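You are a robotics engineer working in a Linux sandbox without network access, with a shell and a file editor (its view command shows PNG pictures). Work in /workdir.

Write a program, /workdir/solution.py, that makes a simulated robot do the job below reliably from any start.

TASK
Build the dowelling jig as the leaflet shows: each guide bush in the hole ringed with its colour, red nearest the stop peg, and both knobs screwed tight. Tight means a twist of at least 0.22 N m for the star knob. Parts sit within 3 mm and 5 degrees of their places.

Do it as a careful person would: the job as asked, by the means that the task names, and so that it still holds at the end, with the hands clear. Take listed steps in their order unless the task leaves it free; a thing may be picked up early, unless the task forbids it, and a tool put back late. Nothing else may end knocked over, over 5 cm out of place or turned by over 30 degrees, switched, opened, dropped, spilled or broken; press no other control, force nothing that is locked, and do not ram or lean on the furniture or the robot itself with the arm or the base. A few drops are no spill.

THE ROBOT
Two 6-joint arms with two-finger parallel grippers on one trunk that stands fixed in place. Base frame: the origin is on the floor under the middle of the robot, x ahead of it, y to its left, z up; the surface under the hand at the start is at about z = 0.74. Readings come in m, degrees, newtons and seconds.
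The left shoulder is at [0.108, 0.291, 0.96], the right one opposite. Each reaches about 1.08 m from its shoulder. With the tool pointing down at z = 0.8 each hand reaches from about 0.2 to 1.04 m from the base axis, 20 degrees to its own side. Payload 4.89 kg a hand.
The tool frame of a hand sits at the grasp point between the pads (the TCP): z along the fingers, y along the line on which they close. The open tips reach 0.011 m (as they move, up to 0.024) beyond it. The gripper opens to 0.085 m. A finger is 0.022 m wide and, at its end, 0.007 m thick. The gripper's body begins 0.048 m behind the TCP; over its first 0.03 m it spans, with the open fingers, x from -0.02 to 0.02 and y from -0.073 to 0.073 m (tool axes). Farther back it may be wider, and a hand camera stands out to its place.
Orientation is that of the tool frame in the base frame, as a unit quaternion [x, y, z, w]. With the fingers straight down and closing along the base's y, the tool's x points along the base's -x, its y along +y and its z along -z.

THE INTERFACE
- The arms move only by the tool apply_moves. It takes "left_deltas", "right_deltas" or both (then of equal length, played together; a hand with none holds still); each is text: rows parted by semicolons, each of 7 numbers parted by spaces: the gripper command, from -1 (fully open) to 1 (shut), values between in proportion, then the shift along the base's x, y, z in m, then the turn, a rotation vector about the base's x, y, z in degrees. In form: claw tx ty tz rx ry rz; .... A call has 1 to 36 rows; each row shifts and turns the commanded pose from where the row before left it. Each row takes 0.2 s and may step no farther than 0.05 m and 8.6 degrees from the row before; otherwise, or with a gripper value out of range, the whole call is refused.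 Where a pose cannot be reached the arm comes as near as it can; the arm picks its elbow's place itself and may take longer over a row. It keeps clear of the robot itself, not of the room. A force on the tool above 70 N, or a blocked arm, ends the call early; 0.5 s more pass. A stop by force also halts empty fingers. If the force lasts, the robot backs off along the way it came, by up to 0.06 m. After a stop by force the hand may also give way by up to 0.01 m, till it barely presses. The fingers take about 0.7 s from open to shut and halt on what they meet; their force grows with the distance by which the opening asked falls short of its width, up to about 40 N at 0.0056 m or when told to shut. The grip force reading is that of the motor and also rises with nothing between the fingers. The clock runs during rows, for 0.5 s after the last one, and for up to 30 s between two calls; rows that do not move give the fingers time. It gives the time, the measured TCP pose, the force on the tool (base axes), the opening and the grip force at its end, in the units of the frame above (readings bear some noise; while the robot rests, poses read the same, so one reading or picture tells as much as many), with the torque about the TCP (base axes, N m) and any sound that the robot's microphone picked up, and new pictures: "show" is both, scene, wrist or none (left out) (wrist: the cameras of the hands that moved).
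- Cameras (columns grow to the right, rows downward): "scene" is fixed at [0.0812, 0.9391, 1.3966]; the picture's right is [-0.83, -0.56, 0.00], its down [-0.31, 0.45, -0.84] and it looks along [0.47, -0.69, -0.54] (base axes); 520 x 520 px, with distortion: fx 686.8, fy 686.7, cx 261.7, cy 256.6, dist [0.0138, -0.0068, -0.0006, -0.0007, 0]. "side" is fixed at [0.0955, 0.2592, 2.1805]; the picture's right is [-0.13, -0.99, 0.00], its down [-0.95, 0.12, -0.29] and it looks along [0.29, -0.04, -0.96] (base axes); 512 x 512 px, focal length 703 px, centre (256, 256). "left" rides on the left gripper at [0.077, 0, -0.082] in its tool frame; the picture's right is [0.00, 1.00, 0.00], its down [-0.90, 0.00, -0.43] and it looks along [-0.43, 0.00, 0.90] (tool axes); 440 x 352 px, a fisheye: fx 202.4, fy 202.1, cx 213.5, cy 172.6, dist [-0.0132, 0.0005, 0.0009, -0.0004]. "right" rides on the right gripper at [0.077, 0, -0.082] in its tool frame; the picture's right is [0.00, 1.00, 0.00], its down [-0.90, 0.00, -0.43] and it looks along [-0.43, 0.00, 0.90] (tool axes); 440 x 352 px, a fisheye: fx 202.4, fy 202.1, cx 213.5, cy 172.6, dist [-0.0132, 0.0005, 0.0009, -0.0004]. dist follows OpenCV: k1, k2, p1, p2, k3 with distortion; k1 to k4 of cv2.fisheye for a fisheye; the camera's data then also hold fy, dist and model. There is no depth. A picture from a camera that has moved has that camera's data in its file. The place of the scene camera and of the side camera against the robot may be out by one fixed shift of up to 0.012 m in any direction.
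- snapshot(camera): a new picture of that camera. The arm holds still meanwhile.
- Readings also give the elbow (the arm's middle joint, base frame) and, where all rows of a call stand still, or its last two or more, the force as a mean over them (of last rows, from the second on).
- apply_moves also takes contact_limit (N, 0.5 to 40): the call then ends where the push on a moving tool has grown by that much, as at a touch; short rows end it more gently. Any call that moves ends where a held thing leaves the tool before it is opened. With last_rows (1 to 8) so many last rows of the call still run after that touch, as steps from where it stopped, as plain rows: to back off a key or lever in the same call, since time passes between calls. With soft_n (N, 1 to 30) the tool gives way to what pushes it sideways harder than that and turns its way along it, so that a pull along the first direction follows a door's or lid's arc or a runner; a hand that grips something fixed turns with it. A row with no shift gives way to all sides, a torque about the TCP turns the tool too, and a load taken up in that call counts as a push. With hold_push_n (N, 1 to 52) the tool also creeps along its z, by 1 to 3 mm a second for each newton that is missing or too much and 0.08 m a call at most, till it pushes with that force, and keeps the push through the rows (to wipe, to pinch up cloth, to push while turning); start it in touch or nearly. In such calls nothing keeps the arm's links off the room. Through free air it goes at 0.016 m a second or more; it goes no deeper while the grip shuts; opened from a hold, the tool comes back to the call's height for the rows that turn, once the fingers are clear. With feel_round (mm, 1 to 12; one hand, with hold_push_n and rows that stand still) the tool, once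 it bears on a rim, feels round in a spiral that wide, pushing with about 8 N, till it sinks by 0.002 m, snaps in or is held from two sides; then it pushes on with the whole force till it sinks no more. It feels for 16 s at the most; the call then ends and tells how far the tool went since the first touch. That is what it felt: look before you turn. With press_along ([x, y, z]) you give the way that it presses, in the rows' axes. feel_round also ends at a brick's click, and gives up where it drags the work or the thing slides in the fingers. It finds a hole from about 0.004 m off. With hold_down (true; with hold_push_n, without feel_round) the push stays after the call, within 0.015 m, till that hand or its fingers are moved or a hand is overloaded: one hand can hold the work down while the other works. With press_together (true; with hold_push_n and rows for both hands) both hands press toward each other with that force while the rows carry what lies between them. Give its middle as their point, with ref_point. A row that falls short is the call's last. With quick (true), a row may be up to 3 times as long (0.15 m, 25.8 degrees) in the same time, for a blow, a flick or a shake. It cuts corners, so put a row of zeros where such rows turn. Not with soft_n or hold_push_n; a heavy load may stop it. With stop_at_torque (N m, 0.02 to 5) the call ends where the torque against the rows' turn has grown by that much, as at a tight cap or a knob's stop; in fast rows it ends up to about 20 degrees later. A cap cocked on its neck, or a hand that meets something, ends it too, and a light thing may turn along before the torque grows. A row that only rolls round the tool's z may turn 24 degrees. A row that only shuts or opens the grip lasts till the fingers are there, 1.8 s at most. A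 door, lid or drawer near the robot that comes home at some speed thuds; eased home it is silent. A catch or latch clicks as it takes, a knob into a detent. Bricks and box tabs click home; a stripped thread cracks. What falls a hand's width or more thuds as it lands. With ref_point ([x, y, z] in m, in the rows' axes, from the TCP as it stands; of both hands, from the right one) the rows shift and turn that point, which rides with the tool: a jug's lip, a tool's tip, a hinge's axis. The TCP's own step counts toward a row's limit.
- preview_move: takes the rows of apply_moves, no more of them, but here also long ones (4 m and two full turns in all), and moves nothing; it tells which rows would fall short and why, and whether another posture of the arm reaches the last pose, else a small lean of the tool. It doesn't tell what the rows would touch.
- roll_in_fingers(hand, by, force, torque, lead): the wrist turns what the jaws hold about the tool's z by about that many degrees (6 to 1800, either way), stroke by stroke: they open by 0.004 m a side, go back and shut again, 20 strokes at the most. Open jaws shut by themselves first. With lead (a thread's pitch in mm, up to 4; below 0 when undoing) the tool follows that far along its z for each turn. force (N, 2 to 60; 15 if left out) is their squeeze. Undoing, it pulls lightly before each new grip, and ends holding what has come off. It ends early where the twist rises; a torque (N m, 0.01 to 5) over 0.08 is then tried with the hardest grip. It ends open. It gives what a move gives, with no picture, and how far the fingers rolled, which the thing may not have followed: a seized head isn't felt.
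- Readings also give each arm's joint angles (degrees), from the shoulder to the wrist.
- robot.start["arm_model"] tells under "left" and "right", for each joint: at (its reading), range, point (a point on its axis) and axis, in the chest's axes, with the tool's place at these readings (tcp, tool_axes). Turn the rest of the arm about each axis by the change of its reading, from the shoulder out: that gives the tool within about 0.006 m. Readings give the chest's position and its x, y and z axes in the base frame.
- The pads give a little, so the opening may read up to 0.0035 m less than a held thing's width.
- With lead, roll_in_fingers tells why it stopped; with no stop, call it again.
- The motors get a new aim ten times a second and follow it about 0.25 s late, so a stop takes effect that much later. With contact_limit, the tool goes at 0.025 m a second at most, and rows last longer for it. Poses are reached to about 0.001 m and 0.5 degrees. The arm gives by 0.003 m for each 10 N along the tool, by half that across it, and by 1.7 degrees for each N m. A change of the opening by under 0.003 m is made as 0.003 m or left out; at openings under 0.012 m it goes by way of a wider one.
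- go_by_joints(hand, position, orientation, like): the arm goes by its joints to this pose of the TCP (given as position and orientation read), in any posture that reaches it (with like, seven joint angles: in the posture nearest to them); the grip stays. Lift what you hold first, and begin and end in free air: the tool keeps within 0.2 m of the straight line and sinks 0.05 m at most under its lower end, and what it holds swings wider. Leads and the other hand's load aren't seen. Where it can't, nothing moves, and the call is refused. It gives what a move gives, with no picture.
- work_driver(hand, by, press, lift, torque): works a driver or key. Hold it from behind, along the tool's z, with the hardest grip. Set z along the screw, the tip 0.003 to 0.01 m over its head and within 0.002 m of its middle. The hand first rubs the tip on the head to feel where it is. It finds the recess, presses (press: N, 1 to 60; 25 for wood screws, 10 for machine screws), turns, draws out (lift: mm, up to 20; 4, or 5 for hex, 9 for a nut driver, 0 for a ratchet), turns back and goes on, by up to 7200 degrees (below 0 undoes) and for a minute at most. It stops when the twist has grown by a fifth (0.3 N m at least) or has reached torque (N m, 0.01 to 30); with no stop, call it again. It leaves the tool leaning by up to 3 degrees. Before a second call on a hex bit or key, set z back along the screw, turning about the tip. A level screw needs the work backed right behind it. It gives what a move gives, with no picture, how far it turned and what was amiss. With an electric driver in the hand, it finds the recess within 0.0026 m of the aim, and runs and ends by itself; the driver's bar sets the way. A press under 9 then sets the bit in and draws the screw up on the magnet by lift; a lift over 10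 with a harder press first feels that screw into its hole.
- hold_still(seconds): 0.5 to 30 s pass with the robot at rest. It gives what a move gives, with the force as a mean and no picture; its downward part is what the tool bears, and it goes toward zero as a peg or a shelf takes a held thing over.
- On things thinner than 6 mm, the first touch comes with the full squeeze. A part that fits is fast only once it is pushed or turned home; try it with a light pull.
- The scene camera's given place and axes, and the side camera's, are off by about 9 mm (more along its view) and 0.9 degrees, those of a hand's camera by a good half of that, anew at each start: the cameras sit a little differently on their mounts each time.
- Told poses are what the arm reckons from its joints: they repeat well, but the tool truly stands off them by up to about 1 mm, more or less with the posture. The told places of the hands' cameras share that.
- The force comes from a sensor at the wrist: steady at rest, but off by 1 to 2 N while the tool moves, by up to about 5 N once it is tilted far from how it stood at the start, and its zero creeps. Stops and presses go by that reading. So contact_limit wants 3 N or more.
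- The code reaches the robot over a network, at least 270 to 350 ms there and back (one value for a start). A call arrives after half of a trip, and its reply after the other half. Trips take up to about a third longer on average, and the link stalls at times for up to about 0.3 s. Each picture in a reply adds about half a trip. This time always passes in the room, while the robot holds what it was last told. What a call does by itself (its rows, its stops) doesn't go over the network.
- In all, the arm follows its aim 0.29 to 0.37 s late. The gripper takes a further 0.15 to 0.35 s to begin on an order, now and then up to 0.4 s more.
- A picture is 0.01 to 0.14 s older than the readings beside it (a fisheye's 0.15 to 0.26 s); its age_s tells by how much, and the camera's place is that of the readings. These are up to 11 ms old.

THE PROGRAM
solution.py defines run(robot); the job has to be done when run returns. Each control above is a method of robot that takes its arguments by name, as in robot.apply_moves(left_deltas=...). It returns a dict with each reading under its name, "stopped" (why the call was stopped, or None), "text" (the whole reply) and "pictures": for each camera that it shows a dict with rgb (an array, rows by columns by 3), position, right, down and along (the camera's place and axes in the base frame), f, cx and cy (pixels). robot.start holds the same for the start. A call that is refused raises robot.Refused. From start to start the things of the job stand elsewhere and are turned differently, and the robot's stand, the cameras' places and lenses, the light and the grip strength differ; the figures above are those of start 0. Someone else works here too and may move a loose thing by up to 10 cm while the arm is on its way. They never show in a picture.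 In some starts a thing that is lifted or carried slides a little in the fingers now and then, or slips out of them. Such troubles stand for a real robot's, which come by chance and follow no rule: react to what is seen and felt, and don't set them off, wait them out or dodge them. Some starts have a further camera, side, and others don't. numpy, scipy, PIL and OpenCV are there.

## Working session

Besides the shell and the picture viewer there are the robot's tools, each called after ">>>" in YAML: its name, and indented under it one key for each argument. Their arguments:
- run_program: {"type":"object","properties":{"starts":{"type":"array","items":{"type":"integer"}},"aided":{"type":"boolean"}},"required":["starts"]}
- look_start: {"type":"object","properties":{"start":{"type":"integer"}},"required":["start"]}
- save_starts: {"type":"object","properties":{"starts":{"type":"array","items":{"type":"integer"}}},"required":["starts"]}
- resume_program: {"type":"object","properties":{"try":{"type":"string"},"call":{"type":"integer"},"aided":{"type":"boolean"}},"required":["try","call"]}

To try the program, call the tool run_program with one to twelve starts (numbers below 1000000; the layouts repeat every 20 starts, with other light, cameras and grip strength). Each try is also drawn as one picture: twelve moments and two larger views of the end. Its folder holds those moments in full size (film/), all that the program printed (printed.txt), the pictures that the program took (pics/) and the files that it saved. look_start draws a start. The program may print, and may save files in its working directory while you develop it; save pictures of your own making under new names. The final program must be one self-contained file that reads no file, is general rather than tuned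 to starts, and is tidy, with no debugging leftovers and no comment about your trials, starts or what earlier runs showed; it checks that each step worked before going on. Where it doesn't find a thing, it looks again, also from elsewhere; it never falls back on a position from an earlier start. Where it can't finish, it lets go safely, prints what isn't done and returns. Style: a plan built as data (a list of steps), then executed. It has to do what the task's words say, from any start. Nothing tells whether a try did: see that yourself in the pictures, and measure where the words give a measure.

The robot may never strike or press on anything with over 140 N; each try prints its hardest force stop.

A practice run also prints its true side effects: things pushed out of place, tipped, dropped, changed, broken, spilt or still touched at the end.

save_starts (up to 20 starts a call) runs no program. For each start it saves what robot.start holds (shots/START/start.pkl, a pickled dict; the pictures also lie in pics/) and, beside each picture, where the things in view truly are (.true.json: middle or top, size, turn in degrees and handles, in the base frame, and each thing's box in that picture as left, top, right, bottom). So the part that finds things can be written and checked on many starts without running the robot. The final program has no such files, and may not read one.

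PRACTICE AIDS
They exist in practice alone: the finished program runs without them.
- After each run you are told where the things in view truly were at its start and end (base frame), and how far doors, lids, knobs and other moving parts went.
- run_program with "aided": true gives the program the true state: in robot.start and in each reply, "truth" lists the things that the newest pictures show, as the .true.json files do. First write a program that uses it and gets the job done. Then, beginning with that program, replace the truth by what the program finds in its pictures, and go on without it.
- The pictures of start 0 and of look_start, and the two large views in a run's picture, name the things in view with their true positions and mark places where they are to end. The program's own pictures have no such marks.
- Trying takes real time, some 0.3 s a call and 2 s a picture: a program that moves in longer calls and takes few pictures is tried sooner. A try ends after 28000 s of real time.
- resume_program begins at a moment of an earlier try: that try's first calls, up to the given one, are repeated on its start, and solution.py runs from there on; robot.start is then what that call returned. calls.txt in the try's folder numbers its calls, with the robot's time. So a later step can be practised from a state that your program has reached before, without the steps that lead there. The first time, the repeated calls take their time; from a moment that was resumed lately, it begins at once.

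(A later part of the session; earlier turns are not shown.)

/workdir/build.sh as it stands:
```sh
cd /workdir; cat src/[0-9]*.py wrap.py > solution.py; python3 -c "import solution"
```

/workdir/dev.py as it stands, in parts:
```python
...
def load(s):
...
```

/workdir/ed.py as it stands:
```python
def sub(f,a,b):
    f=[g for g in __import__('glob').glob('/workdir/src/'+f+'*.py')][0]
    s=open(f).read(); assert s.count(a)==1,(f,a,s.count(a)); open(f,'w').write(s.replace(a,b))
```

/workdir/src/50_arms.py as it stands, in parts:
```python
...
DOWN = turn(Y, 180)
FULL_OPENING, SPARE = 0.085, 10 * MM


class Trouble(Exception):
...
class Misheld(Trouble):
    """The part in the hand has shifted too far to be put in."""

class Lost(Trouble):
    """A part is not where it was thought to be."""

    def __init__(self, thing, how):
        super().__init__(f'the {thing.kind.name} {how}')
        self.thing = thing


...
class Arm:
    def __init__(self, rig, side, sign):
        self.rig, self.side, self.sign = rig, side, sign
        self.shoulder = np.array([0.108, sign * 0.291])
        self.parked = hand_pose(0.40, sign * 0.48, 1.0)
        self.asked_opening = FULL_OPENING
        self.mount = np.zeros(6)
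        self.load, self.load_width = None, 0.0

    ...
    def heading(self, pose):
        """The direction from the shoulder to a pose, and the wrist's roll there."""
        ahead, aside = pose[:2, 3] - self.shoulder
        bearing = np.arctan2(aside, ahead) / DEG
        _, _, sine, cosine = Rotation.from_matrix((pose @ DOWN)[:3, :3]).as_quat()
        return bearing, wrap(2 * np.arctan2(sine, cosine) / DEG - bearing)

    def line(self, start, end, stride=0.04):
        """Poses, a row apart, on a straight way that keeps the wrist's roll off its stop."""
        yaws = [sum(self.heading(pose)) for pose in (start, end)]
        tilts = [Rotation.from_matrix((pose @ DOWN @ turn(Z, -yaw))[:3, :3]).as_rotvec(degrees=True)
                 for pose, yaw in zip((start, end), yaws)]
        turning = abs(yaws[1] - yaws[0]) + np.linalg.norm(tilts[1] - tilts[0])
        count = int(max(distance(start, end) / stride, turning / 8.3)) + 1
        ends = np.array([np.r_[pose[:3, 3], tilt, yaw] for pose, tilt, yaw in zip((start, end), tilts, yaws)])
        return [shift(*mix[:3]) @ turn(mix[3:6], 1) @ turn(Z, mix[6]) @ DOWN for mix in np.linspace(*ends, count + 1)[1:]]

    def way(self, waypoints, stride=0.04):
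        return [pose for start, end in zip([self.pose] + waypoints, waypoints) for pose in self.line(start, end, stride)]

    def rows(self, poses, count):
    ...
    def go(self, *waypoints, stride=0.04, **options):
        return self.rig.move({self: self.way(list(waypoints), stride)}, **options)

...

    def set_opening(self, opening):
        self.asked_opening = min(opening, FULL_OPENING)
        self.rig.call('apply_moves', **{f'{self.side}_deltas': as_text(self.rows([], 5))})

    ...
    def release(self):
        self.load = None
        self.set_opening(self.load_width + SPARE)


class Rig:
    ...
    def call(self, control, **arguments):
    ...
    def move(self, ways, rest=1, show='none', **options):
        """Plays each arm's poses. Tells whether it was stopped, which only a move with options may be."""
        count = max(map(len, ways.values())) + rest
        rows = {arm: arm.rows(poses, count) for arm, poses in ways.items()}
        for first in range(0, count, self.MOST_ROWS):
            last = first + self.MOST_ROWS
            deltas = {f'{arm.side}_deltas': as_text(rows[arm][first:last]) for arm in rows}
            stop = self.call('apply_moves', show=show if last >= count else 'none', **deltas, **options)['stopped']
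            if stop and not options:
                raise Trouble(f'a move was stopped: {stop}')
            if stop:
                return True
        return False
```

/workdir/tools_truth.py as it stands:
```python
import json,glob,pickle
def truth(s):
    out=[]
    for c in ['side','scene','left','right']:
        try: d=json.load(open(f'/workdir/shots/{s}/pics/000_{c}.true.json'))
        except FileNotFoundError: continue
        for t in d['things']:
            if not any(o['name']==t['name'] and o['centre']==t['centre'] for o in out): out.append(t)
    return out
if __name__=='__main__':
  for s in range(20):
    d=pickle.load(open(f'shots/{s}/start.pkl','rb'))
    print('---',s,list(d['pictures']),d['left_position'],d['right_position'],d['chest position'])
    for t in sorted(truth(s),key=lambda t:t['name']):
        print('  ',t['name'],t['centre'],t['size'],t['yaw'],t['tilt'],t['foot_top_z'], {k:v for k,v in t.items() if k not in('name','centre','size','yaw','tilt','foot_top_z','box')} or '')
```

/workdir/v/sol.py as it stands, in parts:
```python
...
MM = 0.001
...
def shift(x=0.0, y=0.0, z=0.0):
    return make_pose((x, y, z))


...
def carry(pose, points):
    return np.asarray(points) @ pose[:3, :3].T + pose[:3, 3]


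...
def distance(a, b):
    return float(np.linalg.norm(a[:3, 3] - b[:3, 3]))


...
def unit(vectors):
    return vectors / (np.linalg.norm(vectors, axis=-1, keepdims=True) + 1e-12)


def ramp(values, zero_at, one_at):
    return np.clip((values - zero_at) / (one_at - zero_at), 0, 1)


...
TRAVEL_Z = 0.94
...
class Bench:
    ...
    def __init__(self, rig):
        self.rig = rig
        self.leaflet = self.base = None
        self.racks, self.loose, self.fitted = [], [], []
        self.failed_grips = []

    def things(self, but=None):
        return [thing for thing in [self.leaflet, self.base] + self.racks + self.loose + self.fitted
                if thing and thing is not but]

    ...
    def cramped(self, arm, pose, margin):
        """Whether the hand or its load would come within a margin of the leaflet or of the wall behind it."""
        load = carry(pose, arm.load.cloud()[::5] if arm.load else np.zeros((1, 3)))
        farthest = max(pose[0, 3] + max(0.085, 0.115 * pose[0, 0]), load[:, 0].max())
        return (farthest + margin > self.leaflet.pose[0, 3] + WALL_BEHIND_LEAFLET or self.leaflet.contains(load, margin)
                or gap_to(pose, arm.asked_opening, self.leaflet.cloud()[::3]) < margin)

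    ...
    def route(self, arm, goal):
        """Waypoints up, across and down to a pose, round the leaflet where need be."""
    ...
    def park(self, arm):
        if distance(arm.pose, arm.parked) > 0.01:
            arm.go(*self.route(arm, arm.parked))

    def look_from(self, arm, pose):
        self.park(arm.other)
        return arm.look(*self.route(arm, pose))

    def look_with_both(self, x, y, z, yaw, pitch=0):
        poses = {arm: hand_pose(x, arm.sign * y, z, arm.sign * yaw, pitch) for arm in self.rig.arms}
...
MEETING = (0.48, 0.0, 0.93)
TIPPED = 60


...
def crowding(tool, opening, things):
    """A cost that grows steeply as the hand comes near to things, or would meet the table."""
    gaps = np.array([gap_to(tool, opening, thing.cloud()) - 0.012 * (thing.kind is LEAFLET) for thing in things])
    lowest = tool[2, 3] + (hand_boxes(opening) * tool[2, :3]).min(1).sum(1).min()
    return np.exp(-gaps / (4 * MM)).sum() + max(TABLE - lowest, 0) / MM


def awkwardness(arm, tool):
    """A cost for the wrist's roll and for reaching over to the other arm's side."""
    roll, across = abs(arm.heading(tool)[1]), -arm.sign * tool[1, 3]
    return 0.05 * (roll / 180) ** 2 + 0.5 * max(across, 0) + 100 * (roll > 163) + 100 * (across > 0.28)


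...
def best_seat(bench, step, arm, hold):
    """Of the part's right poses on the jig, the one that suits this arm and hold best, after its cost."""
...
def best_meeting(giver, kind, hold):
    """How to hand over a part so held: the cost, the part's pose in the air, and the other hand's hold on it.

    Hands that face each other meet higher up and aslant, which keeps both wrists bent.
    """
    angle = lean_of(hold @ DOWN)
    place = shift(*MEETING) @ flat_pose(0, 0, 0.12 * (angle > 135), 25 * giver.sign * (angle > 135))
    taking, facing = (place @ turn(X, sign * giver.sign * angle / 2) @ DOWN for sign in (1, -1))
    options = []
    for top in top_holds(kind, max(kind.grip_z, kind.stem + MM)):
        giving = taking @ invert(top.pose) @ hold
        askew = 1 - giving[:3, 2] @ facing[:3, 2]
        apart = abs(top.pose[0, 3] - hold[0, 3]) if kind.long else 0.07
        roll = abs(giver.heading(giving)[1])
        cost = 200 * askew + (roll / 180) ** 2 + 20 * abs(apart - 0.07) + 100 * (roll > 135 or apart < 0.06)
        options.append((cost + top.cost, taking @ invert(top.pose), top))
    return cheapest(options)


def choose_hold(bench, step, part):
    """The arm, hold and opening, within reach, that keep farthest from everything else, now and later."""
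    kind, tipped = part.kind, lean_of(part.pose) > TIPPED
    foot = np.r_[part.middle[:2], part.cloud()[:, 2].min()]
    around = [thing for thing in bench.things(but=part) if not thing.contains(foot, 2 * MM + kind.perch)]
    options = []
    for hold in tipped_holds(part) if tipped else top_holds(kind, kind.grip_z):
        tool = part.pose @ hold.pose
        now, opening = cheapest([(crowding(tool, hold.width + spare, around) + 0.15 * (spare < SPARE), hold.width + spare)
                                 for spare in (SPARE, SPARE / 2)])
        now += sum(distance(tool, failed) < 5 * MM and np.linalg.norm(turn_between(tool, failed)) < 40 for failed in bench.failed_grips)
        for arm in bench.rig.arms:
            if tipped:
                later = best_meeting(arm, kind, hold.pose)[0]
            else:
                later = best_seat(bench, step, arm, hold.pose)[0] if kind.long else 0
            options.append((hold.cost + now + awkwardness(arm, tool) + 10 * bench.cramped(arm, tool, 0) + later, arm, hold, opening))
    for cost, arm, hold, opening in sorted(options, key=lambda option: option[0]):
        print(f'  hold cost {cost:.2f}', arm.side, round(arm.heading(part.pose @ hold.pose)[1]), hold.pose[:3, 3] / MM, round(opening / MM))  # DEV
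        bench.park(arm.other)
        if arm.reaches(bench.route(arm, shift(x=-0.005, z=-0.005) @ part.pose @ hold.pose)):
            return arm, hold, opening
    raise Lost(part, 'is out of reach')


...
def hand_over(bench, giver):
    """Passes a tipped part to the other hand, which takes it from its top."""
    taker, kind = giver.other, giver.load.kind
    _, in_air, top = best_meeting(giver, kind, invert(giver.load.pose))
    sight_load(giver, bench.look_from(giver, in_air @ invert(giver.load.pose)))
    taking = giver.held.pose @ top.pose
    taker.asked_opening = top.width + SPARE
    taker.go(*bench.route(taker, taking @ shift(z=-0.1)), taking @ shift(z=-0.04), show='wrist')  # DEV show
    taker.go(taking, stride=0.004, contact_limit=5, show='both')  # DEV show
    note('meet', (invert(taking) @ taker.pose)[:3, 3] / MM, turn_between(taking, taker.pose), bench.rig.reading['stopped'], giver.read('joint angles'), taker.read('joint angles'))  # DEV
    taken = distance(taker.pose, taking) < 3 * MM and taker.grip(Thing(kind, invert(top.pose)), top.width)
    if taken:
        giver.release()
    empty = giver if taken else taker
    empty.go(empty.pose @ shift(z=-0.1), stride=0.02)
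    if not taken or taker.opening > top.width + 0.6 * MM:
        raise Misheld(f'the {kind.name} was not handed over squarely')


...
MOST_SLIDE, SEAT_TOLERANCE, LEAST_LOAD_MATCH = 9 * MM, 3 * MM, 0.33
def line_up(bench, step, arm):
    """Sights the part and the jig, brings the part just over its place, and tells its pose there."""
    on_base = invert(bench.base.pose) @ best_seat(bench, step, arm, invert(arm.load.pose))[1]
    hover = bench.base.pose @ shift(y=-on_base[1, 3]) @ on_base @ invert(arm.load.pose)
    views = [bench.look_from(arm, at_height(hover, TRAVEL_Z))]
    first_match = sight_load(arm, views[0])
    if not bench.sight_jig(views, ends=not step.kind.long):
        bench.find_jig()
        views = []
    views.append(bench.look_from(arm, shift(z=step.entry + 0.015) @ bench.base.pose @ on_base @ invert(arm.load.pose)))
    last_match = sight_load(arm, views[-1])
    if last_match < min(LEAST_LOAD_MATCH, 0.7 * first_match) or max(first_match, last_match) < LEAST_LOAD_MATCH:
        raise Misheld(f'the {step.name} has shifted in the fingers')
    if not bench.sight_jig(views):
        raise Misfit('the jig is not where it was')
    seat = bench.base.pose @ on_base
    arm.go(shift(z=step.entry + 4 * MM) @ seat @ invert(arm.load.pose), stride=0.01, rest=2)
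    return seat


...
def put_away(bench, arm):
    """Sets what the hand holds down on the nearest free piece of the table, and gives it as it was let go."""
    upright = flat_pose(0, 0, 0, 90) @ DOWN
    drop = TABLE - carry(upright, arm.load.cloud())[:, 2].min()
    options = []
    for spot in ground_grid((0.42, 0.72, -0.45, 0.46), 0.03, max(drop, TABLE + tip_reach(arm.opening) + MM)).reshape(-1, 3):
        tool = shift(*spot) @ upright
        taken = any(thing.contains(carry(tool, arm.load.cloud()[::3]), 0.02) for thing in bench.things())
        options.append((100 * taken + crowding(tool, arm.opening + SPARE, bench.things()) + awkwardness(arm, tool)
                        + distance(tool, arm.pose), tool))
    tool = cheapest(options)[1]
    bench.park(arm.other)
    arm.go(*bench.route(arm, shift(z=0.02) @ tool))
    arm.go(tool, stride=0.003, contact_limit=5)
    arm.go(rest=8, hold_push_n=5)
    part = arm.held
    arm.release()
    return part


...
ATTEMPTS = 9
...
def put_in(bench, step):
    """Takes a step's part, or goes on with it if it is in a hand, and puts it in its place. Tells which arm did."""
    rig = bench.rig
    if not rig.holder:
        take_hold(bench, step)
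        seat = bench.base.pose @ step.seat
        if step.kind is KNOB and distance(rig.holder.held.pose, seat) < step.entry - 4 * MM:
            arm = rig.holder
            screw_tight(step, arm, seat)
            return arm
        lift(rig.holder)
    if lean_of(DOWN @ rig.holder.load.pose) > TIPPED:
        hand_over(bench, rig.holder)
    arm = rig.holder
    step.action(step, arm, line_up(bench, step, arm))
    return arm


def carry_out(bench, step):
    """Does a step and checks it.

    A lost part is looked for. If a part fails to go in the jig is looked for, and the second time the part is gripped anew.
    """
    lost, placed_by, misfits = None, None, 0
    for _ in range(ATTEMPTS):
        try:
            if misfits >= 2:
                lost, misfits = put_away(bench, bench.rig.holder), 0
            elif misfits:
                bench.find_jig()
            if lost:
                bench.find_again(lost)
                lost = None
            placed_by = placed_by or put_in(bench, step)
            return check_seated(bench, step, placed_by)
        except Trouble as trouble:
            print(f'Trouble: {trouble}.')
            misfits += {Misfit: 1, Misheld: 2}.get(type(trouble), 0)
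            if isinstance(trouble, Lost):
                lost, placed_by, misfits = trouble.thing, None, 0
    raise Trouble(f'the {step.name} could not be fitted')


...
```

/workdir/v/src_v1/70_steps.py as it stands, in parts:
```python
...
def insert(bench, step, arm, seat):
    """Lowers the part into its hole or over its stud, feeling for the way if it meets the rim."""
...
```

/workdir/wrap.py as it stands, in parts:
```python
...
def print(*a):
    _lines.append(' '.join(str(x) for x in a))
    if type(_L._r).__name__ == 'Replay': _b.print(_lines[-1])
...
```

```bash
cd /workdir; cat runs/021_start131/out.txt | head -120
```

```text
  leaflets [0.64 0.2  0.64 0.24 0.14 0.64]
misfits (np.float32(0.32995188), np.float32(0.20652606))
leaflet 0.8321085011806486 [0.89 0.08 0.74] [ 0.45  0.7   0.46 -0.47  1.01 -0.47  1.01  0.7 ]
base [(0.51, array([695.05, 110.97, 751.5 ]), 0)]
guide bar [(0.49, array([807.39, 439.2 , 749.  ]), 0)]
fence [(0.93, array([490.15, 323.79, 765.25]), 0)]
red bush [(0.73, array([639.76, 474.03, 760.  ]), 0)]
yellow bush [(0.85, array([639.62, 361.35, 760.  ]), 0)]
blue bush [(0.88, array([486.88, 159.83, 760.  ]), 0)]
washer [(0.51, array([ 570.38, -122.25,  763.5 ]), 0), (0.51, array([ 570.54, -186.13,  763.5 ]), 0)]
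spacer [(0.62, array([768.93, -78.22, 756.75]), 0), (0.59, array([565.14, -54.5 , 756.75]), 0)]
star knob [(0.65, array([ 819.3 , -220.9 ,  754.75]), 0), (0.55, array([833.32,  12.81, 754.75]), 0)]
stop peg [(0.77, array([798.1 ,  98.66, 765.  ]), 0), (0.64, array([565.17, 706.47, 750.  ]), 90)]
  again [(0.9, array([797.55,  98.62, 765.  ]), 0), (0.59, array([946.79, 696.56, 750.  ]), 90)]
STOP PEG 15 90.4
  hold cost 0.00 left 15 [ 0.    0.   43.06] 30
  seen 0.91 [0.15 0.3 ] 0
  seen 0.84 [0.14 0.23] 0
  at [-0.06 -0.54  0.26] None
  grip 0.0196 30.1
  load 0.83 [-0.11  0.21  0.27] [-0.03 -0.08 -0.  ] 0.0196
  jig 0.45 [-0.02 -0.06] 0.14 [0.49]
  load 0.88 [-0.09  0.15  0.49] [-0.03 -0.05 -0.  ] 0.0196
  jig 0.54 [ 0.38 -0.26] -0.03 [0.61]
BASE [695.41 110.65 751.47] -89.88071129238196
  lowered [ 0.04  0.03 10.38] [0.11 0.2  0.25] [0.5, 0.0, -0.8] 0.0 0.0196 ['stopped in rowhe tool changed by as much as was as']
  lowered [ 0.17  0.11 -0.22] [-0.3   0.17  0.16] [0.8, -2.9, 1.1] 0.01 0.0196 []
  lowered [ 0.26  0.08 -1.02] [-0.3   0.17  0.16] [0.3, -3.3, 1.9] 0.02 0.0196 []
  pushed [ 0.21  0.15 -1.12] [-0.21  0.24  0.16] [-2.2, -2.5, 10.3] 0.02 0.0196 []
  jig 0.58 [-0.18  0.58] 0.01 [0.6]
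  placed 0.84 [-0.69 -0.14  1.18] 1.4
FENCE 31 141.1
  hold cost 0.42 left 88 [-25.     0.    43.97] 32
  seen 0.96 [-0.75 -0.26] 0
  seen 0.95 [-0.26  0.09] 0
  at [ 0.02 -0.11  0.86] None
  grip 0.022 29.4
CORRUPT 0.04 3 [695.23 111.23 751.46] -89.86612370845347
  load 0.90 [2.15 0.27 0.57] [0.03 0.37 0.14] 0.022
  jig 0.04 [-3.54 -8.7 ] -3.29 [0.04]
  find_jig 0.56 [-16.95 -36.48] -2.64 [0.09 0.56 0.2  0.04]
  load 0.66 [-0.01  0.06 -0.13] [ 0.01  0.09 -0.01] 0.022
  jig 0.69 [ 0.54 -0.41] 0.13 [0.85]
BASE [695.39 110.75 751.5 ] -89.82694657652
  lowered [ 0.19  0.5  -0.75] [ 0.12  0.46 -0.14] [0.4, -0.1, 1.8] -0.01 0.022 []
  pushed [ 0.37  0.44 -0.95] [ 0.04  0.22 -0.14] [-1.9, 0.5, 10.7] -0.02 0.022 []
  jig 0.53 [-0.36  0.77] 0.02 [0.6]
  placed 0.86 [ 1.01 -0.11  1.84] 2.3
FIRST SPACER 50 207.6
  hold cost 0.01 right 57 [ 0.   0.  45.6] 40
  seen 0.78 [-0.08 -0.43] 0
  seen 0.70 [-0.27 -0.05] 0
  at [ 0.45  0.47 -0.4 ] None
  grip 0.0296 29.9
  load 0.64 [-0.02  0.24  0.3 ] [ 0.05 -0.02  0.02] 0.0296
  jig 0.76 [ 0.22 -0.05] 0.07 [0.7]
  load 0.62 [-0.04  0.18 -0.02] [ 0.04 -0.02  0.03] 0.0296
  jig 0.76 [-0.01  0.01] 0.02 [0.7]
BASE [695.24 111.48 751.44] -89.71325251713267
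  lowered [0.79 0.29 4.18] [ 0.38 -0.08 -0.33] [-0.6, -0.5, 0.4] 0.01 0.0296 []
  jig 0.73 [-0.07 -0.31] -0.11 [0.7]
  placed 0.53 [ 0.79 -0.49  0.03] 0.9
SECOND SPACER 64 246.7
  hold cost 0.00 right 48 [ 0.   0.  45.6] 40
  hold cost 0.01 right 33 [ 0.   0.  45.6] 40
  hold cost 0.01 right 63 [ 0.   0.  45.6] 40
  hold cost 0.01 right 78 [ 0.   0.  45.6] 40
  hold cost 0.01 right 18 [ 0.   0.  45.6] 40
  hold cost 0.01 right -27 [ 0.   0.  45.6] 40
  hold cost 0.02 right -87 [ 0.   0.  45.6] 40
  hold cost 0.02 right 93 [ 0.   0.  45.6] 40
  hold cost 0.02 right -102 [ 0.   0.  45.6] 40
  hold cost 0.02 right -72 [ 0.   0.  45.6] 40
  hold cost 0.02 right -12 [ 0.   0.  45.6] 40
  hold cost 0.02 right 3 [ 0.   0.  45.6] 40
  hold cost 0.02 right -117 [ 0.   0.  45.6] 40
  hold cost 0.02 right -42 [ 0.   0.  45.6] 40
  hold cost 0.02 right -57 [ 0.   0.  45.6] 40
  hold cost 0.03 right 108 [ 0.   0.  45.6] 40
  hold cost 0.03 right -132 [ 0.   0.  45.6] 40
  hold cost 0.03 left -38 [ 0.   0.  45.6] 40
  hold cost 0.03 left -23 [ 0.   0.  45.6] 40
  hold cost 0.03 left -53 [ 0.   0.  45.6] 40
  seen 0.52 [-0.22 -0.38] 0
  seen 0.45 [-0.09  0.48] 0
  at [0.3  0.37 0.1 ] None
  grip 0.03 29.8
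CORRUPT 0.07 5 [695.17 111.18 751.42] -89.82503216660605
  load 0.36 [-0.04  0.06 -0.42] [ 0.01 -0.02  0.01] 0.03
  jig 0.15 [-8.72  4.16] 1.64 [0.18]
  find_jig 0.59 [-54.77 -44.02] -5.4 [0.17 0.59 0.06]
  load 0.25 [-0.03  0.05  0.15] [ 0.    0.01 -0.  ] 0.03
Trouble: the second spacer has shifted in the fingers.
spacer [(0.66, array([689.87, -57.56, 756.75]), 0), (0.27, array([766.01, 426.81, 774.75]), 0), (0.22, array([892.47, 682.75, 756.75]), 0), (0.22, array([923.01, 683.02, 756.75]), 0)]
  again [(0.7, array([689.85, -57.35, 756.75]), 0), (0.21, array([766.61, 425.65, 774.75]), 0), (0.18, array([476.31, 682.87, 756.75]), 0)]
  hold cost 0.01 right 68 [ 0.   0.  45.6] 40
  seen 0.65 [ 0.16 -0.49] 0
  seen 0.47 [-0.45 -0.54] 0
  at [-0.58 -0.04 -0.  ] None
  grip 0.03 29.5
  load 0.56 [-0.05  0.24  0.24] [ 0.03 -0.03  0.03] 0.03
  jig 0.56 [-0.19  0.59] -0.01 [0.63]
  load 0.73 [-0.13  0.11  0.57] [-0.   -0.08  0.05] 0.03
  jig 0.57 [ 0.28 -0.24] 0.13 [0.63]
BASE [695.14 111.25 751.5 ] -89.83354907653961
  lowered [-0.15 -0.01 43.3 ] [-0.11 -0.26  0.32] [0.1, 0.0, 0.3] 0.01 0.03 ['stopped in row the tool changed by as much as was ']
  lowered [-0.26 -0.2   4.3 ] [-0.23 -0.26  0.32] [-0.3, -0.1, 0.8] 0.02 0.03 []
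  jig 0.68 [-0.12 -0.06] -0.07 [0.62]
  placed 0.64 [-0.1   0.33 -1.02] 0.6
GUIDE BAR 140 493.4
  hold cost 0.05 left 5 [-25.    0.   26.3] 48
  seen 0.79 [0.7  0.05] 0
  seen 0.78 [-0.22 -0.16] 0
  at [ 0.03  0.17 -0.17] None
  grip 0.038 29.7
CORRUPT 0.02 0 [695.02 111.19 751.48] -89.89979587486886
  load 0.83 [ 0.23  0.3  -0.3 ] [ 0.   -0.08  0.3 ] 0.038
  jig 0.05 [-13.45  -7.83] 2.92 [0.]
  find_jig 0.61 [-18.34   8.01] 0.04 [0.17 0.61 0.1  0.08]
  load 0.83 [ 0.54 -0.12  0.12] [-0.    0.13 -0.04] 0.038
```

```bash
cd /workdir; cat > t30.py <<'E'
import numpy as np
from tools_truth import truth
def over(p,sign,z=None):
    a,b=p[0]-0.06,p[1]-sign*0.42
    return np.hypot(np.sqrt(max(a*a+b*b-.134**2,0))-.1,(z or p[2])+.242-.96)-.817
for s in range(20):
    T=truth(s)
    b=[t for t in T if 'base' in t['name']]
    if not b: print(s,[t['name'] for t in T]); continue
    b=b[0]; c=np.array(b['centre']); y=np.radians(b['yaw'])
    ends=[c[:2]+k*.105*np.array([np.cos(y),np.sin(y)]) for k in(-1,1)]
    print(s,'base',c[:2],b['yaw'],'stud L',[round(over(e,1,.96)*1e3) for e in ends],'R',[round(over(e,-1,.96)*1e3) for e in ends])
    print('    ',[(t['name'][:9],np.round(t['centre'][:2],2).tolist(),round(over(t['centre'],1,.94)*1e3),round(over(t['centre'],-1,.94)*1e3)) for t in T if max(over(t['centre'],1,.94),over(t['centre'],-1,.94))>0 and 'leaf' not in t['name']])
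E
python3 t30.py
```

```text
0 base [0.581 0.124] 71.0 stud L [-250, -285] R [-220, -39]
     [('stop peg', [0.47, 0.48], -447, 93), ('yellow gu', [0.5, 0.38], -427, 15), ('blue guid', [0.56, 0.43], -376, 87), ('maple gui', [0.66, 0.49], -283, 189)]
1 base [0.661 0.036] 168.0 stud L [-75, -260] R [-61, -191]
     [('yellow gu', [0.59, 0.36], -343, 50), ('blue guid', [0.73, 0.24], -193, 41), ('maple gui', [0.63, 0.29], -301, 14), ('walnut sp', [0.75, -0.3], 102, -189), ('star knob', [0.73, -0.19], 10, -185), ('star knob', [0.63, -0.38], 81, -311)]
2 base [ 0.421 -0.102] -177.0 stud L [-186, -288] R [-305, -446]
     [('maple gui', [0.66, 0.36], -285, 87)]
3 base [ 0.495 -0.04 ] -90.0 stud L [-310, -170] R [-227, -352]
     [('maple gui', [0.63, 0.32], -307, 38)]
4 base [ 0.524 -0.116] -157.0 stud L [-137, -197] R [-221, -407]
     [('cherry fe', [0.67, 0.32], -265, 67), ('maple gui', [0.52, 0.37], -410, 16), ('walnut sp', [0.52, -0.35], 2, -407), ('walnut sp', [0.79, -0.31], 129, -155), ('star knob', [0.7, -0.36], 110, -241), ('star knob', [0.63, -0.43], 120, -314)]
5 base [ 0.671 -0.058] -97.0 stud L [-156, -54] R [-107, -228]
     [('maple gui', [0.65, 0.3], -284, 35), ('wide wash', [0.52, -0.39], 32, -410), ('star knob', [0.71, -0.24], 26, -216)]
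6 base [ 0.603 -0.083] 86.0 stud L [-77, -201] R [-290, -177]
     [('yellow gu', [0.74, 0.36], -207, 133), ('maple gui', [0.65, 0.43], -295, 132), ('star knob', [0.69, -0.38], 122, -251)]
7 base [0.687 0.114] 93.0 stud L [-131, -226] R [-121, 1]
     [('red guide', [0.48, 0.44], -441, 58), ('yellow gu', [0.72, 0.44], -230, 184), ('maple gui', [0.68, 0.37], -260, 109)]
8 base [0.609 0.102] -14.0 stud L [-335, -148] R [-176, -69]
     [('stop peg', [0.72, 0.23], -206, 25), ('yellow gu', [0.58, 0.34], -350, 20), ('blue guid', [0.52, 0.37], -412, 19), ('maple gui', [0.7, 0.45], -247, 180)]
9 base [0.631 0.001] -93.0 stud L [-223, -115] R [-106, -231]
     [('blue guid', [0.81, 0.09], -73, 16), ('maple gui', [0.6, 0.38], -334, 67), ('star knob', [0.65, -0.45], 146, -296), ('star knob', [0.89, -0.34], 224, -64)]
10 base [ 0.595 -0.04 ] -90.0 stud L [-236, -108] R [-161, -274]
     [('stop peg', [0.84, 0.16], -77, 70), ('maple gui', [0.7, 0.33], -240, 84), ('star knob', [0.71, -0.36], 117, -234), ('star knob', [0.6, -0.34], 31, -338)]
11 base [0.695 0.11 ] -90.0 stud L [-213, -127] R [7, -121]
     [('stop peg', [0.8, 0.1], -88, 5), ('red guide', [0.64, 0.47], -300, 164), ('yellow gu', [0.64, 0.36], -300, 72), ('maple gui', [0.81, 0.44], -143, 236), ('star knob', [0.82, -0.22], 95, -108)]
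12 base [ 0.572 -0.028] -54.0 stud L [-295, -103] R [-223, -228]
     [('yellow gu', [0.65, 0.4], -295, 109), ('blue guid', [0.61, 0.29], -315, 0), ('maple gui', [0.55, 0.35], -379, 16), ('walnut sp', [0.58, -0.36], 41, -356)]
13 base [ 0.581 -0.004] 102.0 stud L [-129, -281] R [-250, -163]
     [('maple gui', [0.55, 0.36], -386, 22), ('star knob', [0.67, -0.34], 77, -272)]
14 base [0.495 0.01 ] -90.0 stud L [-337, -206] R [-192, -327]
     [('maple gui', [0.46, 0.44], -463, 46)]
15 base [ 0.667 -0.084] -136.0 stud L [-80, -102] R [-91, -282]
     [('red guide', [0.64, 0.33], -296, 53), ('maple gui', [0.67, 0.25], -250, 11), ('walnut sp', [0.62, -0.43], 113, -325), ('walnut sp', [0.79, -0.37], 181, -156), ('wide wash', [0.52, -0.39], 32, -410), ('star knob', [0.69, -0.38], 119, -253)]
16 base [0.69  0.029] 97.0 stud L [-76, -200] R [-154, -59]
     [('red guide', [0.83, 0.05], -46, 4), ('yellow gu', [0.62, 0.38], -320, 82), ('maple gui', [0.8, 0.34], -146, 163), ('walnut sp', [0.84, -0.09], 32, -49), ('star knob', [0.64, -0.28], 7, -290)]
17 base [ 0.667 -0.026] 105.0 stud L [-51, -206] R [-184, -123]
     [('maple gui', [0.55, 0.34], -375, 10), ('walnut sp', [0.73, -0.22], 26, -191), ('star knob', [0.56, -0.38], 44, -376)]
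18 base [0.523 0.033] -80.0 stud L [-341, -194] R [-170, -280]
     [('maple gui', [0.6, 0.45], -343, 123), ('star knob', [0.53, -0.37], 22, -403)]
19 base [ 0.733 -0.063] -95.0 stud L [-106, -4] R [-64, -172]
     [('stop peg', [0.78, 0.38], -166, 179), ('maple gui', [0.62, 0.46], -323, 145), ('walnut sp', [0.57, -0.34], 19, -362), ('star knob', [0.81, -0.3], 143, -134)]
```

```bash
cd /workdir; python3 - <<'E'
import pickle,numpy as np
from scipy.spatial.transform import Rotation as R
np.set_printoptions(precision=3,suppress=True,linewidth=200)
L=pickle.load(open('runs/016_start134/log.pkl','rb'))
for i in range(250,266):
    n,k,r=L[i]
    print(i,n,[ (a,len(v.split(';'))) for a,v in k.items() if 'deltas' in a],r.get('stopped'))
    for h in('left','right'):
        print('    ',h,r[h+'_position'],R.from_quat(r[h+'_orientation']).as_matrix()[:,2],R.from_quat(r[h+'_orientation']).as_matrix()[:,0],r[h+'_joint angles'],r[h+'_grip_width']) if h+'_position' in r else 0
print(L[260][1]['left_deltas'][:600])
print([l for l in L[260][2]['text'].split('\n') if 'short' in l and not l.startswith('truth')])
E
```

```text
250 apply_moves [('left_deltas', 5)] None
     left [0.5397, 0.2956, 0.7949] [ 0.002 -0.    -1.   ] [-1.     0.01  -0.002] [-1.2, 20.8, 0.0, 124.0, 144.9, 90.0, -1.7] 0.028
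     right [0.4004, -0.4794, 0.9998] [ 0.004  0.004 -1.   ] [-1.     0.    -0.004] [-32.9, -21.7, 0.0, 128.5, 106.8, 89.8, -32.9] 0.0325
251 apply_moves [('left_deltas', 6)] None
     left [0.54, 0.2957, 0.7781] [-0.006  0.006 -1.   ] [-1.    -0.     0.006] [-1.0, 23.2, 0.0, 124.1, 147.0, 90.3, -1.0] 0.028
     right [0.4003, -0.4793, 0.9998] [ 0.004  0.004 -1.   ] [-1.     0.    -0.004] [-32.9, -21.7, 0.0, 128.5, 106.8, 89.8, -32.8] 0.0325
252 apply_moves [('left_deltas', 5)] None
     left [0.5401, 0.2956, 0.7783] [-0.006  0.006 -1.   ] [-1.    -0.     0.006] [-1.0, 23.2, 0.0, 124.1, 147.0, 90.3, -1.0] 0.0175
     right [0.4004, -0.4793, 0.9998] [ 0.004  0.004 -1.   ] [-1.     0.    -0.004] [-32.9, -21.7, 0.0, 128.5, 106.8, 89.8, -32.8] 0.0325
253 apply_moves [('left_deltas', 5)] None
     left [0.5401, 0.2952, 0.7981] [-0.006  0.004 -1.   ] [-1.    -0.     0.006] [-1.0, 20.5, 0.0, 123.6, 143.8, 90.3, -1.0] 0.0175
     right [0.4004, -0.4793, 0.9998] [ 0.004  0.004 -1.   ] [-1.     0.    -0.004] [-32.9, -21.7, 0.0, 128.5, 106.8, 89.8, -32.8] 0.0325
254 apply_moves [('left_deltas', 23)] None
     left [0.4588, 0.0471, 1.0501] [ 0.419 -0.908  0.006] [-0.452 -0.215 -0.866] [3.6, 29.8, 0.0, 136.0, 256.5, 28.4, 30.6] 0.0175
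     right [0.4003, -0.4795, 0.9998] [ 0.004  0.004 -1.   ] [-1.     0.    -0.004] [-32.9, -21.7, 0.0, 128.5, 106.8, 89.8, -32.9] 0.0325
255 apply_moves [('right_deltas', 17)] None
     left [0.4587, 0.0473, 1.0501] [ 0.42  -0.907  0.005] [-0.452 -0.214 -0.866] [3.6, 29.8, 0.0, 136.0, 256.5, 28.4, 30.6] 0.0175
     right [0.4967, -0.0346, 1.0514] [-0.425  0.905 -0.01 ] [-0.905 -0.425 -0.006] [3.4, 27.8, 0.0, 89.8, 29.2, 21.8, -88.9] 0.0353
256 apply_moves [('right_deltas', 11)] None
     left [0.4587, 0.0473, 1.0501] [ 0.42  -0.907  0.005] [-0.452 -0.214 -0.866] [3.6, 29.8, 0.0, 136.0, 256.5, 28.4, 30.6] 0.0175
     right [0.4805, 0.0012, 1.0507] [-0.417  0.909 -0.008] [-0.909 -0.417  0.005] [7.2, 27.3, 0.0, 90.8, 29.5, 17.5, -88.4] 0.0353
257 apply_moves [('right_deltas', 5)] None
     left [0.4587, 0.0474, 1.0503] [ 0.422 -0.906  0.006] [-0.451 -0.216 -0.866] [3.5, 29.8, 0.0, 136.0, 256.6, 28.4, 30.7] 0.0175
     right [0.4805, 0.0011, 1.0507] [-0.417  0.909 -0.008] [-0.909 -0.417  0.005] [7.2, 27.3, 0.0, 90.8, 29.5, 17.5, -88.4] 0.0248
258 apply_moves [('left_deltas', 5)] None
     left [0.4586, 0.0474, 1.0503] [ 0.422 -0.906  0.006] [-0.451 -0.216 -0.866] [3.5, 29.8, 0.0, 136.0, 256.6, 28.4, 30.7] 0.0276
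     right [0.4805, 0.0011, 1.0508] [-0.417  0.909 -0.008] [-0.909 -0.417  0.005] [7.2, 27.3, 0.0, 90.9, 29.5, 17.5, -88.4] 0.0248
259 apply_moves [('left_deltas', 6)] None
     left [0.4165, 0.1378, 1.0498] [ 0.422 -0.906  0.006] [-0.451 -0.216 -0.866] [-16.9, 27.0, 0.0, 147.6, 267.2, 8.0, 32.6] 0.0276
     right [0.4805, 0.0012, 1.0508] [-0.42   0.908 -0.006] [-0.908 -0.42   0.004] [7.2, 27.3, 0.0, 90.8, 29.5, 17.5, -88.4] 0.0248
260 apply_moves [('left_deltas', 17)] None
     left [0.4155, 0.1527, 1.0476] [ 0.421 -0.905 -0.06 ] [-0.493 -0.173 -0.852] [-20.5, 14.6, 0.0, 157.7, 224.5, 5.6, -6.3] 0.0276
     right [0.4804, 0.0014, 1.0506] [-0.42   0.908 -0.006] [-0.908 -0.42   0.004] [7.3, 27.4, 0.0, 90.8, 29.5, 17.5, -88.4] 0.0248
261 apply_moves [('right_deltas', 22)] None
     left [0.416, 0.1524, 1.0475] [ 0.424 -0.904 -0.062] [-0.494 -0.173 -0.852] [-20.3, 14.5, 0.0, 157.6, 225.0, 6.0, -5.7] 0.0276
     right [0.4957, -0.0371, 0.9404] [-0.001  0.007 -1.   ] [ 0.001 -1.    -0.007] [27.8, 16.2, 0.0, 102.1, 118.3, 89.6, -62.4] 0.0248
262 apply_moves [('left_deltas', 16)] None
     left [0.4153, 0.1549, 1.0476] [ 0.422 -0.904 -0.07 ] [-0.5   -0.168 -0.85 ] [-21.0, 10.3, 0.0, 158.9, 214.4, 5.7, -12.9] 0.0276
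     right [0.4956, -0.0372, 0.9406] [-0.001  0.007 -1.   ] [ 0.001 -1.    -0.007] [27.8, 16.2, 0.0, 102.1, 118.3, 89.6, -62.3] 0.0248
263 apply_moves [('right_deltas', 6)] None
     left [0.416, 0.1552, 1.0471] [ 0.424 -0.903 -0.07 ] [-0.501 -0.169 -0.849] [-21.0, 10.1, 0.0, 158.9, 214.1, 5.8, -13.1] 0.0276
     right [0.516, -0.035, 0.8688] [-0.003 -0.006 -1.   ] [ 0.003 -1.     0.006] [27.3, 23.7, 0.0, 103.7, 127.2, 90.2, -62.9] 0.0248
264 apply_moves [('right_deltas', 4)] None
     left [0.416, 0.1552, 1.0471] [ 0.421 -0.904 -0.071] [-0.501 -0.167 -0.849] [-21.0, 10.1, 0.0, 158.9, 214.1, 5.8, -13.1] 0.0276
     right [0.5154, -0.0361, 0.8593] [ 0.004  0.001 -1.   ] [ 0.003 -1.    -0.001] [27.1, 24.2, 0.0, 104.8, 129.3, 90.0, -63.0] 0.0248
265 apply_moves [('right_deltas', 8)] None
     left [0.4159, 0.1552, 1.0471] [ 0.421 -0.904 -0.071] [-0.501 -0.167 -0.849] [-21.0, 10.1, 0.0, 158.9, 214.2, 5.8, -13.1] 0.0276
     right [0.5153, -0.0359, 0.8394] [ 0.003  0.003 -1.   ] [ 0.003 -1.    -0.003] [27.1, 26.1, 0.0, 105.6, 131.9, 89.9, -63.0] 0.0248
0.35294 -0.00103 0.02139 -0.00311 4.19559 4.36754 0.09378; 0.35294 -0.00103 0.02139 -0.00311 4.20397 4.34955 0.30862; 0.35294 -0.00103 0.02139 -0.00311 4.22124 4.31247 0.52046; 0.35294 -0.00103 0.02139 -0.00311 4.24722 4.25668 0.72724; 0.35294 -0.00103 0.02139 -0.00311 4.28168 4.18271 0.92697; 0.35294 -0.00103 0.02139 -0.00311 4.32427 4.09129 1.11770; 0.35294 -0.00103 0.02139 -0.00311 4.37457 3.98329 1.29757; 0.35294 -0.00103 0.02139 -0.00311 4.43211 3.85976 1.46484; 0.35294 -0.00103 0.02139 -0.00311 4.49632 3.72192 1.61789; 0.35294 -0.00103 0.02139 -0.00311 4.56658 3.57108 1.75524; 0.35294 -0
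["left hand out of reach, approached as far as the arm can: row 1 (row 1: the arm can't take that pose from this posture; short by 0.007 m and 2.0 degrees)"]
```

```bash
cd /workdir; cat > /tmp/e1.py <<'E'
import sys; sys.path.insert(0,'/workdir')
from ed import sub
sub('50', '''class Lost(Trouble):''', '''class Stuck(Trouble):
    """An arm cannot follow its way."""


class Lost(Trouble):''')
sub('50', '''        self.shoulder = np.array([0.108, sign * 0.291])
''', '''        self.root, self.shoulder = np.array([0.06, sign * 0.42, 0.96]), np.array([0.108, sign * 0.291])
''')
sub('50', '''    def line(self, start, end, stride=0.04):''', '''    def overreach(self, point):
        """How far a point lies beyond the stretched arm with its fingers down; below 0 where it lies within reach."""
        ahead, aside, up = point + WRIST_ABOVE * Z - self.root
        outward = np.sqrt(max(ahead ** 2 + aside ** 2 - WRIST_ASIDE ** 2, 0)) - WRIST_AHEAD
        return np.hypot(outward, up) - ARM_LENGTH

    def within_reach(self, pose):
        while self.overreach(pose[:3, 3]) > -5 * MM:
            pose = shift(*unit((self.root - pose[:3, 3])[:2]) * MM) @ pose
        return pose

    def line(self, start, end, stride=0.04):''')
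sub('50', '''        return [pose for start, end in zip([self.pose] + waypoints, waypoints) for pose in self.line(start, end, stride)]
''', '''        legs = zip([self.pose] + waypoints, waypoints)
        return [self.within_reach(pose) for start, end in legs for pose in self.line(start, end, stride)]
''')
sub('50', '''FULL_OPENING, SPARE = 0.085, 10 * MM
''', '''FULL_OPENING, SPARE = 0.085, 10 * MM
ARM_LENGTH, WRIST_AHEAD, WRIST_ASIDE, WRIST_ABOVE = 0.817, 0.1, 0.134, 0.242
''')
sub('50', '''    def set_opening(self, opening):''', '''    def unwind(self):
        """Goes to its parking place joint by joint, back into the posture in which it began."""
        self.rig.call('go_by_joints', hand=self.side, position=self.parked[:3, 3].tolist(),
                      orientation=Rotation.from_matrix(self.parked[:3, :3]).as_quat().tolist(),
                      like=self.rig.robot.start[f'{self.side}_joint angles'])

    def set_opening(self, opening):''')
sub('50', '''            if stop:
                return True
        return False''', '''            if stop:
                return True
            if 'out of reach' in self.reading['text']:
                raise Stuck('an arm fell short of its way')
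        return False''')
sub('60', '''        if distance(arm.pose, arm.parked) > 0.01:
            arm.go(*self.route(arm, arm.parked))
''', '''        try:
            if distance(arm.pose, arm.parked) > 0.01:
                arm.go(*self.route(arm, arm.parked))
        except Stuck:
            if arm.pose[2, 3] < TRAVEL_Z - 0.02:
                raise
            arm.unwind()
''')
sub('60', '''        self.failed_grips = []
''', '''        self.failed_grips, self.doubted_loads = [], []
''')
sub('70', '''def awkwardness(arm, tool):
    """A cost for the wrist's roll and for reaching over to the other arm's side."""
    roll, across = abs(arm.heading(tool)[1]), -arm.sign * tool[1, 3]
    return 0.05 * (roll / 180) ** 2 + 0.5 * max(across, 0) + 100 * (roll > 163) + 100 * (across > 0.28)
''', '''def strain(arm, point):
    """A cost for stretching out to a point and for reaching over to the other arm's side."""
    across, beyond = -arm.sign * point[1], arm.overreach(point)
    return 0.5 * max(across, 0) + 0.3 * ramp(beyond, -0.06, -0.015) + BARRED * (across > 0.28 or beyond > -0.015)


def awkwardness(arm, tool):
    roll = abs(arm.heading(tool)[1])
    return 0.05 * (roll / 180) ** 2 + BARRED * (roll > 163) + strain(arm, tool[:3, 3])


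def over_seat(bench, step):
    """About where the tool stands before it lowers a step's part."""
    return carry(bench.base.pose @ step.seat, (step.entry + step.kind.grip_z + 0.03) * Z)
''')
sub('70', '''TIPPED = 60
''', '''TIPPED, BARRED = 60, 100
''')
sub('70', '''20 * abs(apart - 0.07) + 100 * (roll > 135 or apart < 0.06)''', '''20 * abs(apart - 0.07) + BARRED * (roll > 135 or apart < 0.06)''')
sub('70', '''        for arm in bench.rig.arms:
            if tipped:
                later = best_meeting(arm, kind, hold.pose)[0]
            else:
                later = best_seat(bench, step, arm, hold.pose)[0] if kind.long else 0
            options.append((hold.cost + now + awkwardness(arm, tool) + 10 * bench.cramped(arm, tool, 0) + later, arm, hold, opening))
''', '''        now += hold.cost
        for arm in bench.rig.arms:
            later = min(strain(arm.other if tipped else arm, over_seat(bench, step)), 2)
            if tipped:
                later += best_meeting(arm, kind, hold.pose)[0]
            elif kind.long:
                later += min(best_seat(bench, step, arm, hold.pose)[0], BARRED / 2)
            if arm.overreach(tool[:3, 3]) < -8 * MM:
                options.append((now + awkwardness(arm, tool) + 10 * bench.cramped(arm, tool, 0) + later, arm, hold, opening))
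''')
sub('70', '''    if taken:
        giver.release()
    empty = giver if taken else taker
    empty.go(empty.pose @ shift(z=-0.1), stride=0.02)
''', '''    if taken:
        giver.release()
        giver.go(giver.pose @ shift(z=-0.035), stride=0.02)
    taker.go(taker.pose @ shift(z=-0.08), stride=0.02)
''')
sub('70', '''    if last_match < min(LEAST_LOAD_MATCH, 0.7 * first_match) or max(first_match, last_match) < LEAST_LOAD_MATCH:
        raise Misheld(f'the {step.name} has shifted in the fingers')
''', '''    faint = last_match < min(LEAST_LOAD_MATCH, 0.7 * first_match) or max(first_match, last_match) < LEAST_LOAD_MATCH
    if faint and bench.doubted_loads.count(step) < 2:
        bench.doubted_loads.append(step)
        raise Misheld(f'the {step.name} has shifted in the fingers')
''')
sub('70', '''    """Sets what the hand holds down on the nearest free piece of the table, and gives it as it was let go."""''',
 '''    """Sets what the hand holds down on a free piece of the table that both arms reach, and gives it as it was let go."""''')
sub('70', '''        options.append((100 * taken + crowding(tool, arm.opening + SPARE, bench.things()) + awkwardness(arm, tool)
                        + distance(tool, arm.pose), tool))
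''', '''        options.append((BARRED * taken + crowding(tool, arm.opening + SPARE, bench.things()) + awkwardness(arm, tool)
                        + min(strain(arm.other, spot), 2) + distance(tool, arm.pose), tool))
''')
sub('80', '''    arm = rig.holder
    step.action(step, arm, line_up(bench, step, arm))
''', '''    arm = rig.holder
    if strain(arm.other, over_seat(bench, step)) < BARRED < strain(arm, over_seat(bench, step)):
        raise Misheld(f'only the other arm reaches the place of the {step.name}')
    step.action(step, arm, line_up(bench, step, arm))
''')
sub('80', '''    lost, placed_by, misfits = None, None, 0
    for _ in range(ATTEMPTS):
        try:
''', '''    lost, placed_by, misfits, stuck = None, None, 0, False
    for _ in range(ATTEMPTS):
        try:
            if stuck:
                bench.park_both()
''')
sub('80', '''            misfits += {Misfit: 1, Misheld: 2}.get(type(trouble), 0)
''', '''            stuck = isinstance(trouble, Stuck)
            misfits += {Misfit: 1, Misheld: 2}.get(type(trouble), 0)
''')
sub('80', '''        for arm in bench.rig.arms:
            bench.park(arm)
''', '''        bench.park_both()
''')
sub('60', '''    def look_from(self, arm, pose):''', '''    def park_both(self):
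        for arm in self.rig.arms:
            self.park(arm)

    def look_from(self, arm, pose):''')
E
python3 /tmp/e1.py && bash build.sh; cat chaos.py; grep -n "class Misheld" -A2 src/50_arms.py
```

```text
# ---- dev: drop practice
import random as _rnd
def _drop(bench, arm, rng, spin=True):
    k = arm.load.kind
    opts = []
    for spot in ground_grid((0.5, 0.66, -0.42, 0.43), 0.03, TABLE).reshape(-1, 3):
        gap = min(np.linalg.norm(t.cloud()[:, :2] - spot[:2], axis=1).min() for t in bench.things())
        opts.append((-gap + 0.03 * rng.random() + 9 * (arm.sign * spot[1] < -0.1), spot))
    x, y, _ = cheapest(opts)[1]
    bench.park(arm.other)
    tool = hand_pose(x, y, rng.uniform(0.83, 0.88), rng.uniform(-60, 60), rng.uniform(-40, 10) * (not k.long))
    arm.go(*bench.route(arm, tool))
    part = arm.held; arm.load = None; arm.set_opening(0.07)
    return part
def _truth(name, near):
    for _, _, r in _L.log[::-1]:
        c = [t for t in r.get('truth', []) if name.split()[-1] in t['name'] and name.split()[0] in t['name']] if r['pictures'] else []
        if c:
            t = min(c, key=lambda t: np.linalg.norm(np.array(t['centre']) - near)); return np.array(t['centre']) / MM, t['tilt']
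def _run(robot):
    bench = Bench(Rig(robot)); rng = _rnd.Random(int(robot.start['left_position'][0] * 1e4))
    bench.survey([step.kind for step in PLAN])
    for i in CHAOS:
        step = PLAN[i]; print(step.name.upper(), len(robot.log), bench.rig.reading['t'])
        try:
            if not bench.rig.holder:
                take_hold(bench, step); lift(bench.rig.holder)
            if lean_of(DOWN @ bench.rig.holder.load.pose) > TIPPED: hand_over(bench, bench.rig.holder)
            lost = _drop(bench, bench.rig.holder, rng)
            for attempt in range(3):
                try:
                    bench.find_again(lost); part = bench.loose[-1]
                    print('FOUND', step.kind.name, round(part.match, 2), part.middle / MM, round(lean_of(part.pose)), 'true', _truth(step.kind.name, part.middle))
                    others = [t for t in bench.loose if t is not part and t.kind.name == part.kind.name]
                    for t in others: t.kind = replace(t.kind, name='x' + t.kind.name)
                    try: take_hold(bench, step)
                    finally:
                        for t in others: t.kind = step.kind
                    lift(bench.rig.holder)
                    if lean_of(DOWN @ bench.rig.holder.load.pose) > TIPPED: hand_over(bench, bench.rig.holder)
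                    arm = bench.rig.holder
                    sight_load(arm, bench.look_from(arm, hand_pose(0.5, arm.sign * 0.2, 0.94)))
                    c, tilt = _truth(step.kind.name, arm.pose[:3, 3])
                    print('HELD', step.kind.name, 'err', carry(invert(arm.pose), c * MM) / MM - carry(arm.load.pose, step.kind.deck / 2 * Z) / MM, 'tilt', tilt)
                    break
                except Lost as e: print(f'Trouble: {e}.'); lost = e.thing
                except Misheld as e: print(f'Trouble: {e}.'); lost = put_away(bench, bench.rig.holder)
            if bench.rig.holder and (CHAOS + [None])[CHAOS.index(i) + 1] != i:
                bench.find_again(put_away(bench, bench.rig.holder)); part = bench.loose[-1]
                print('PUT', step.kind.name, round(lean_of(part.pose)), 'true', _truth(step.kind.name, part.middle))
        except Trouble as e:
            print(f'Trouble: (outer) {e}.')
            if bench.rig.holder: put_away(bench, bench.rig.holder)
    print('done')
18:class Misheld(Trouble):
19-    """The part in the hand has shifted too far to be put in."""
20-
```

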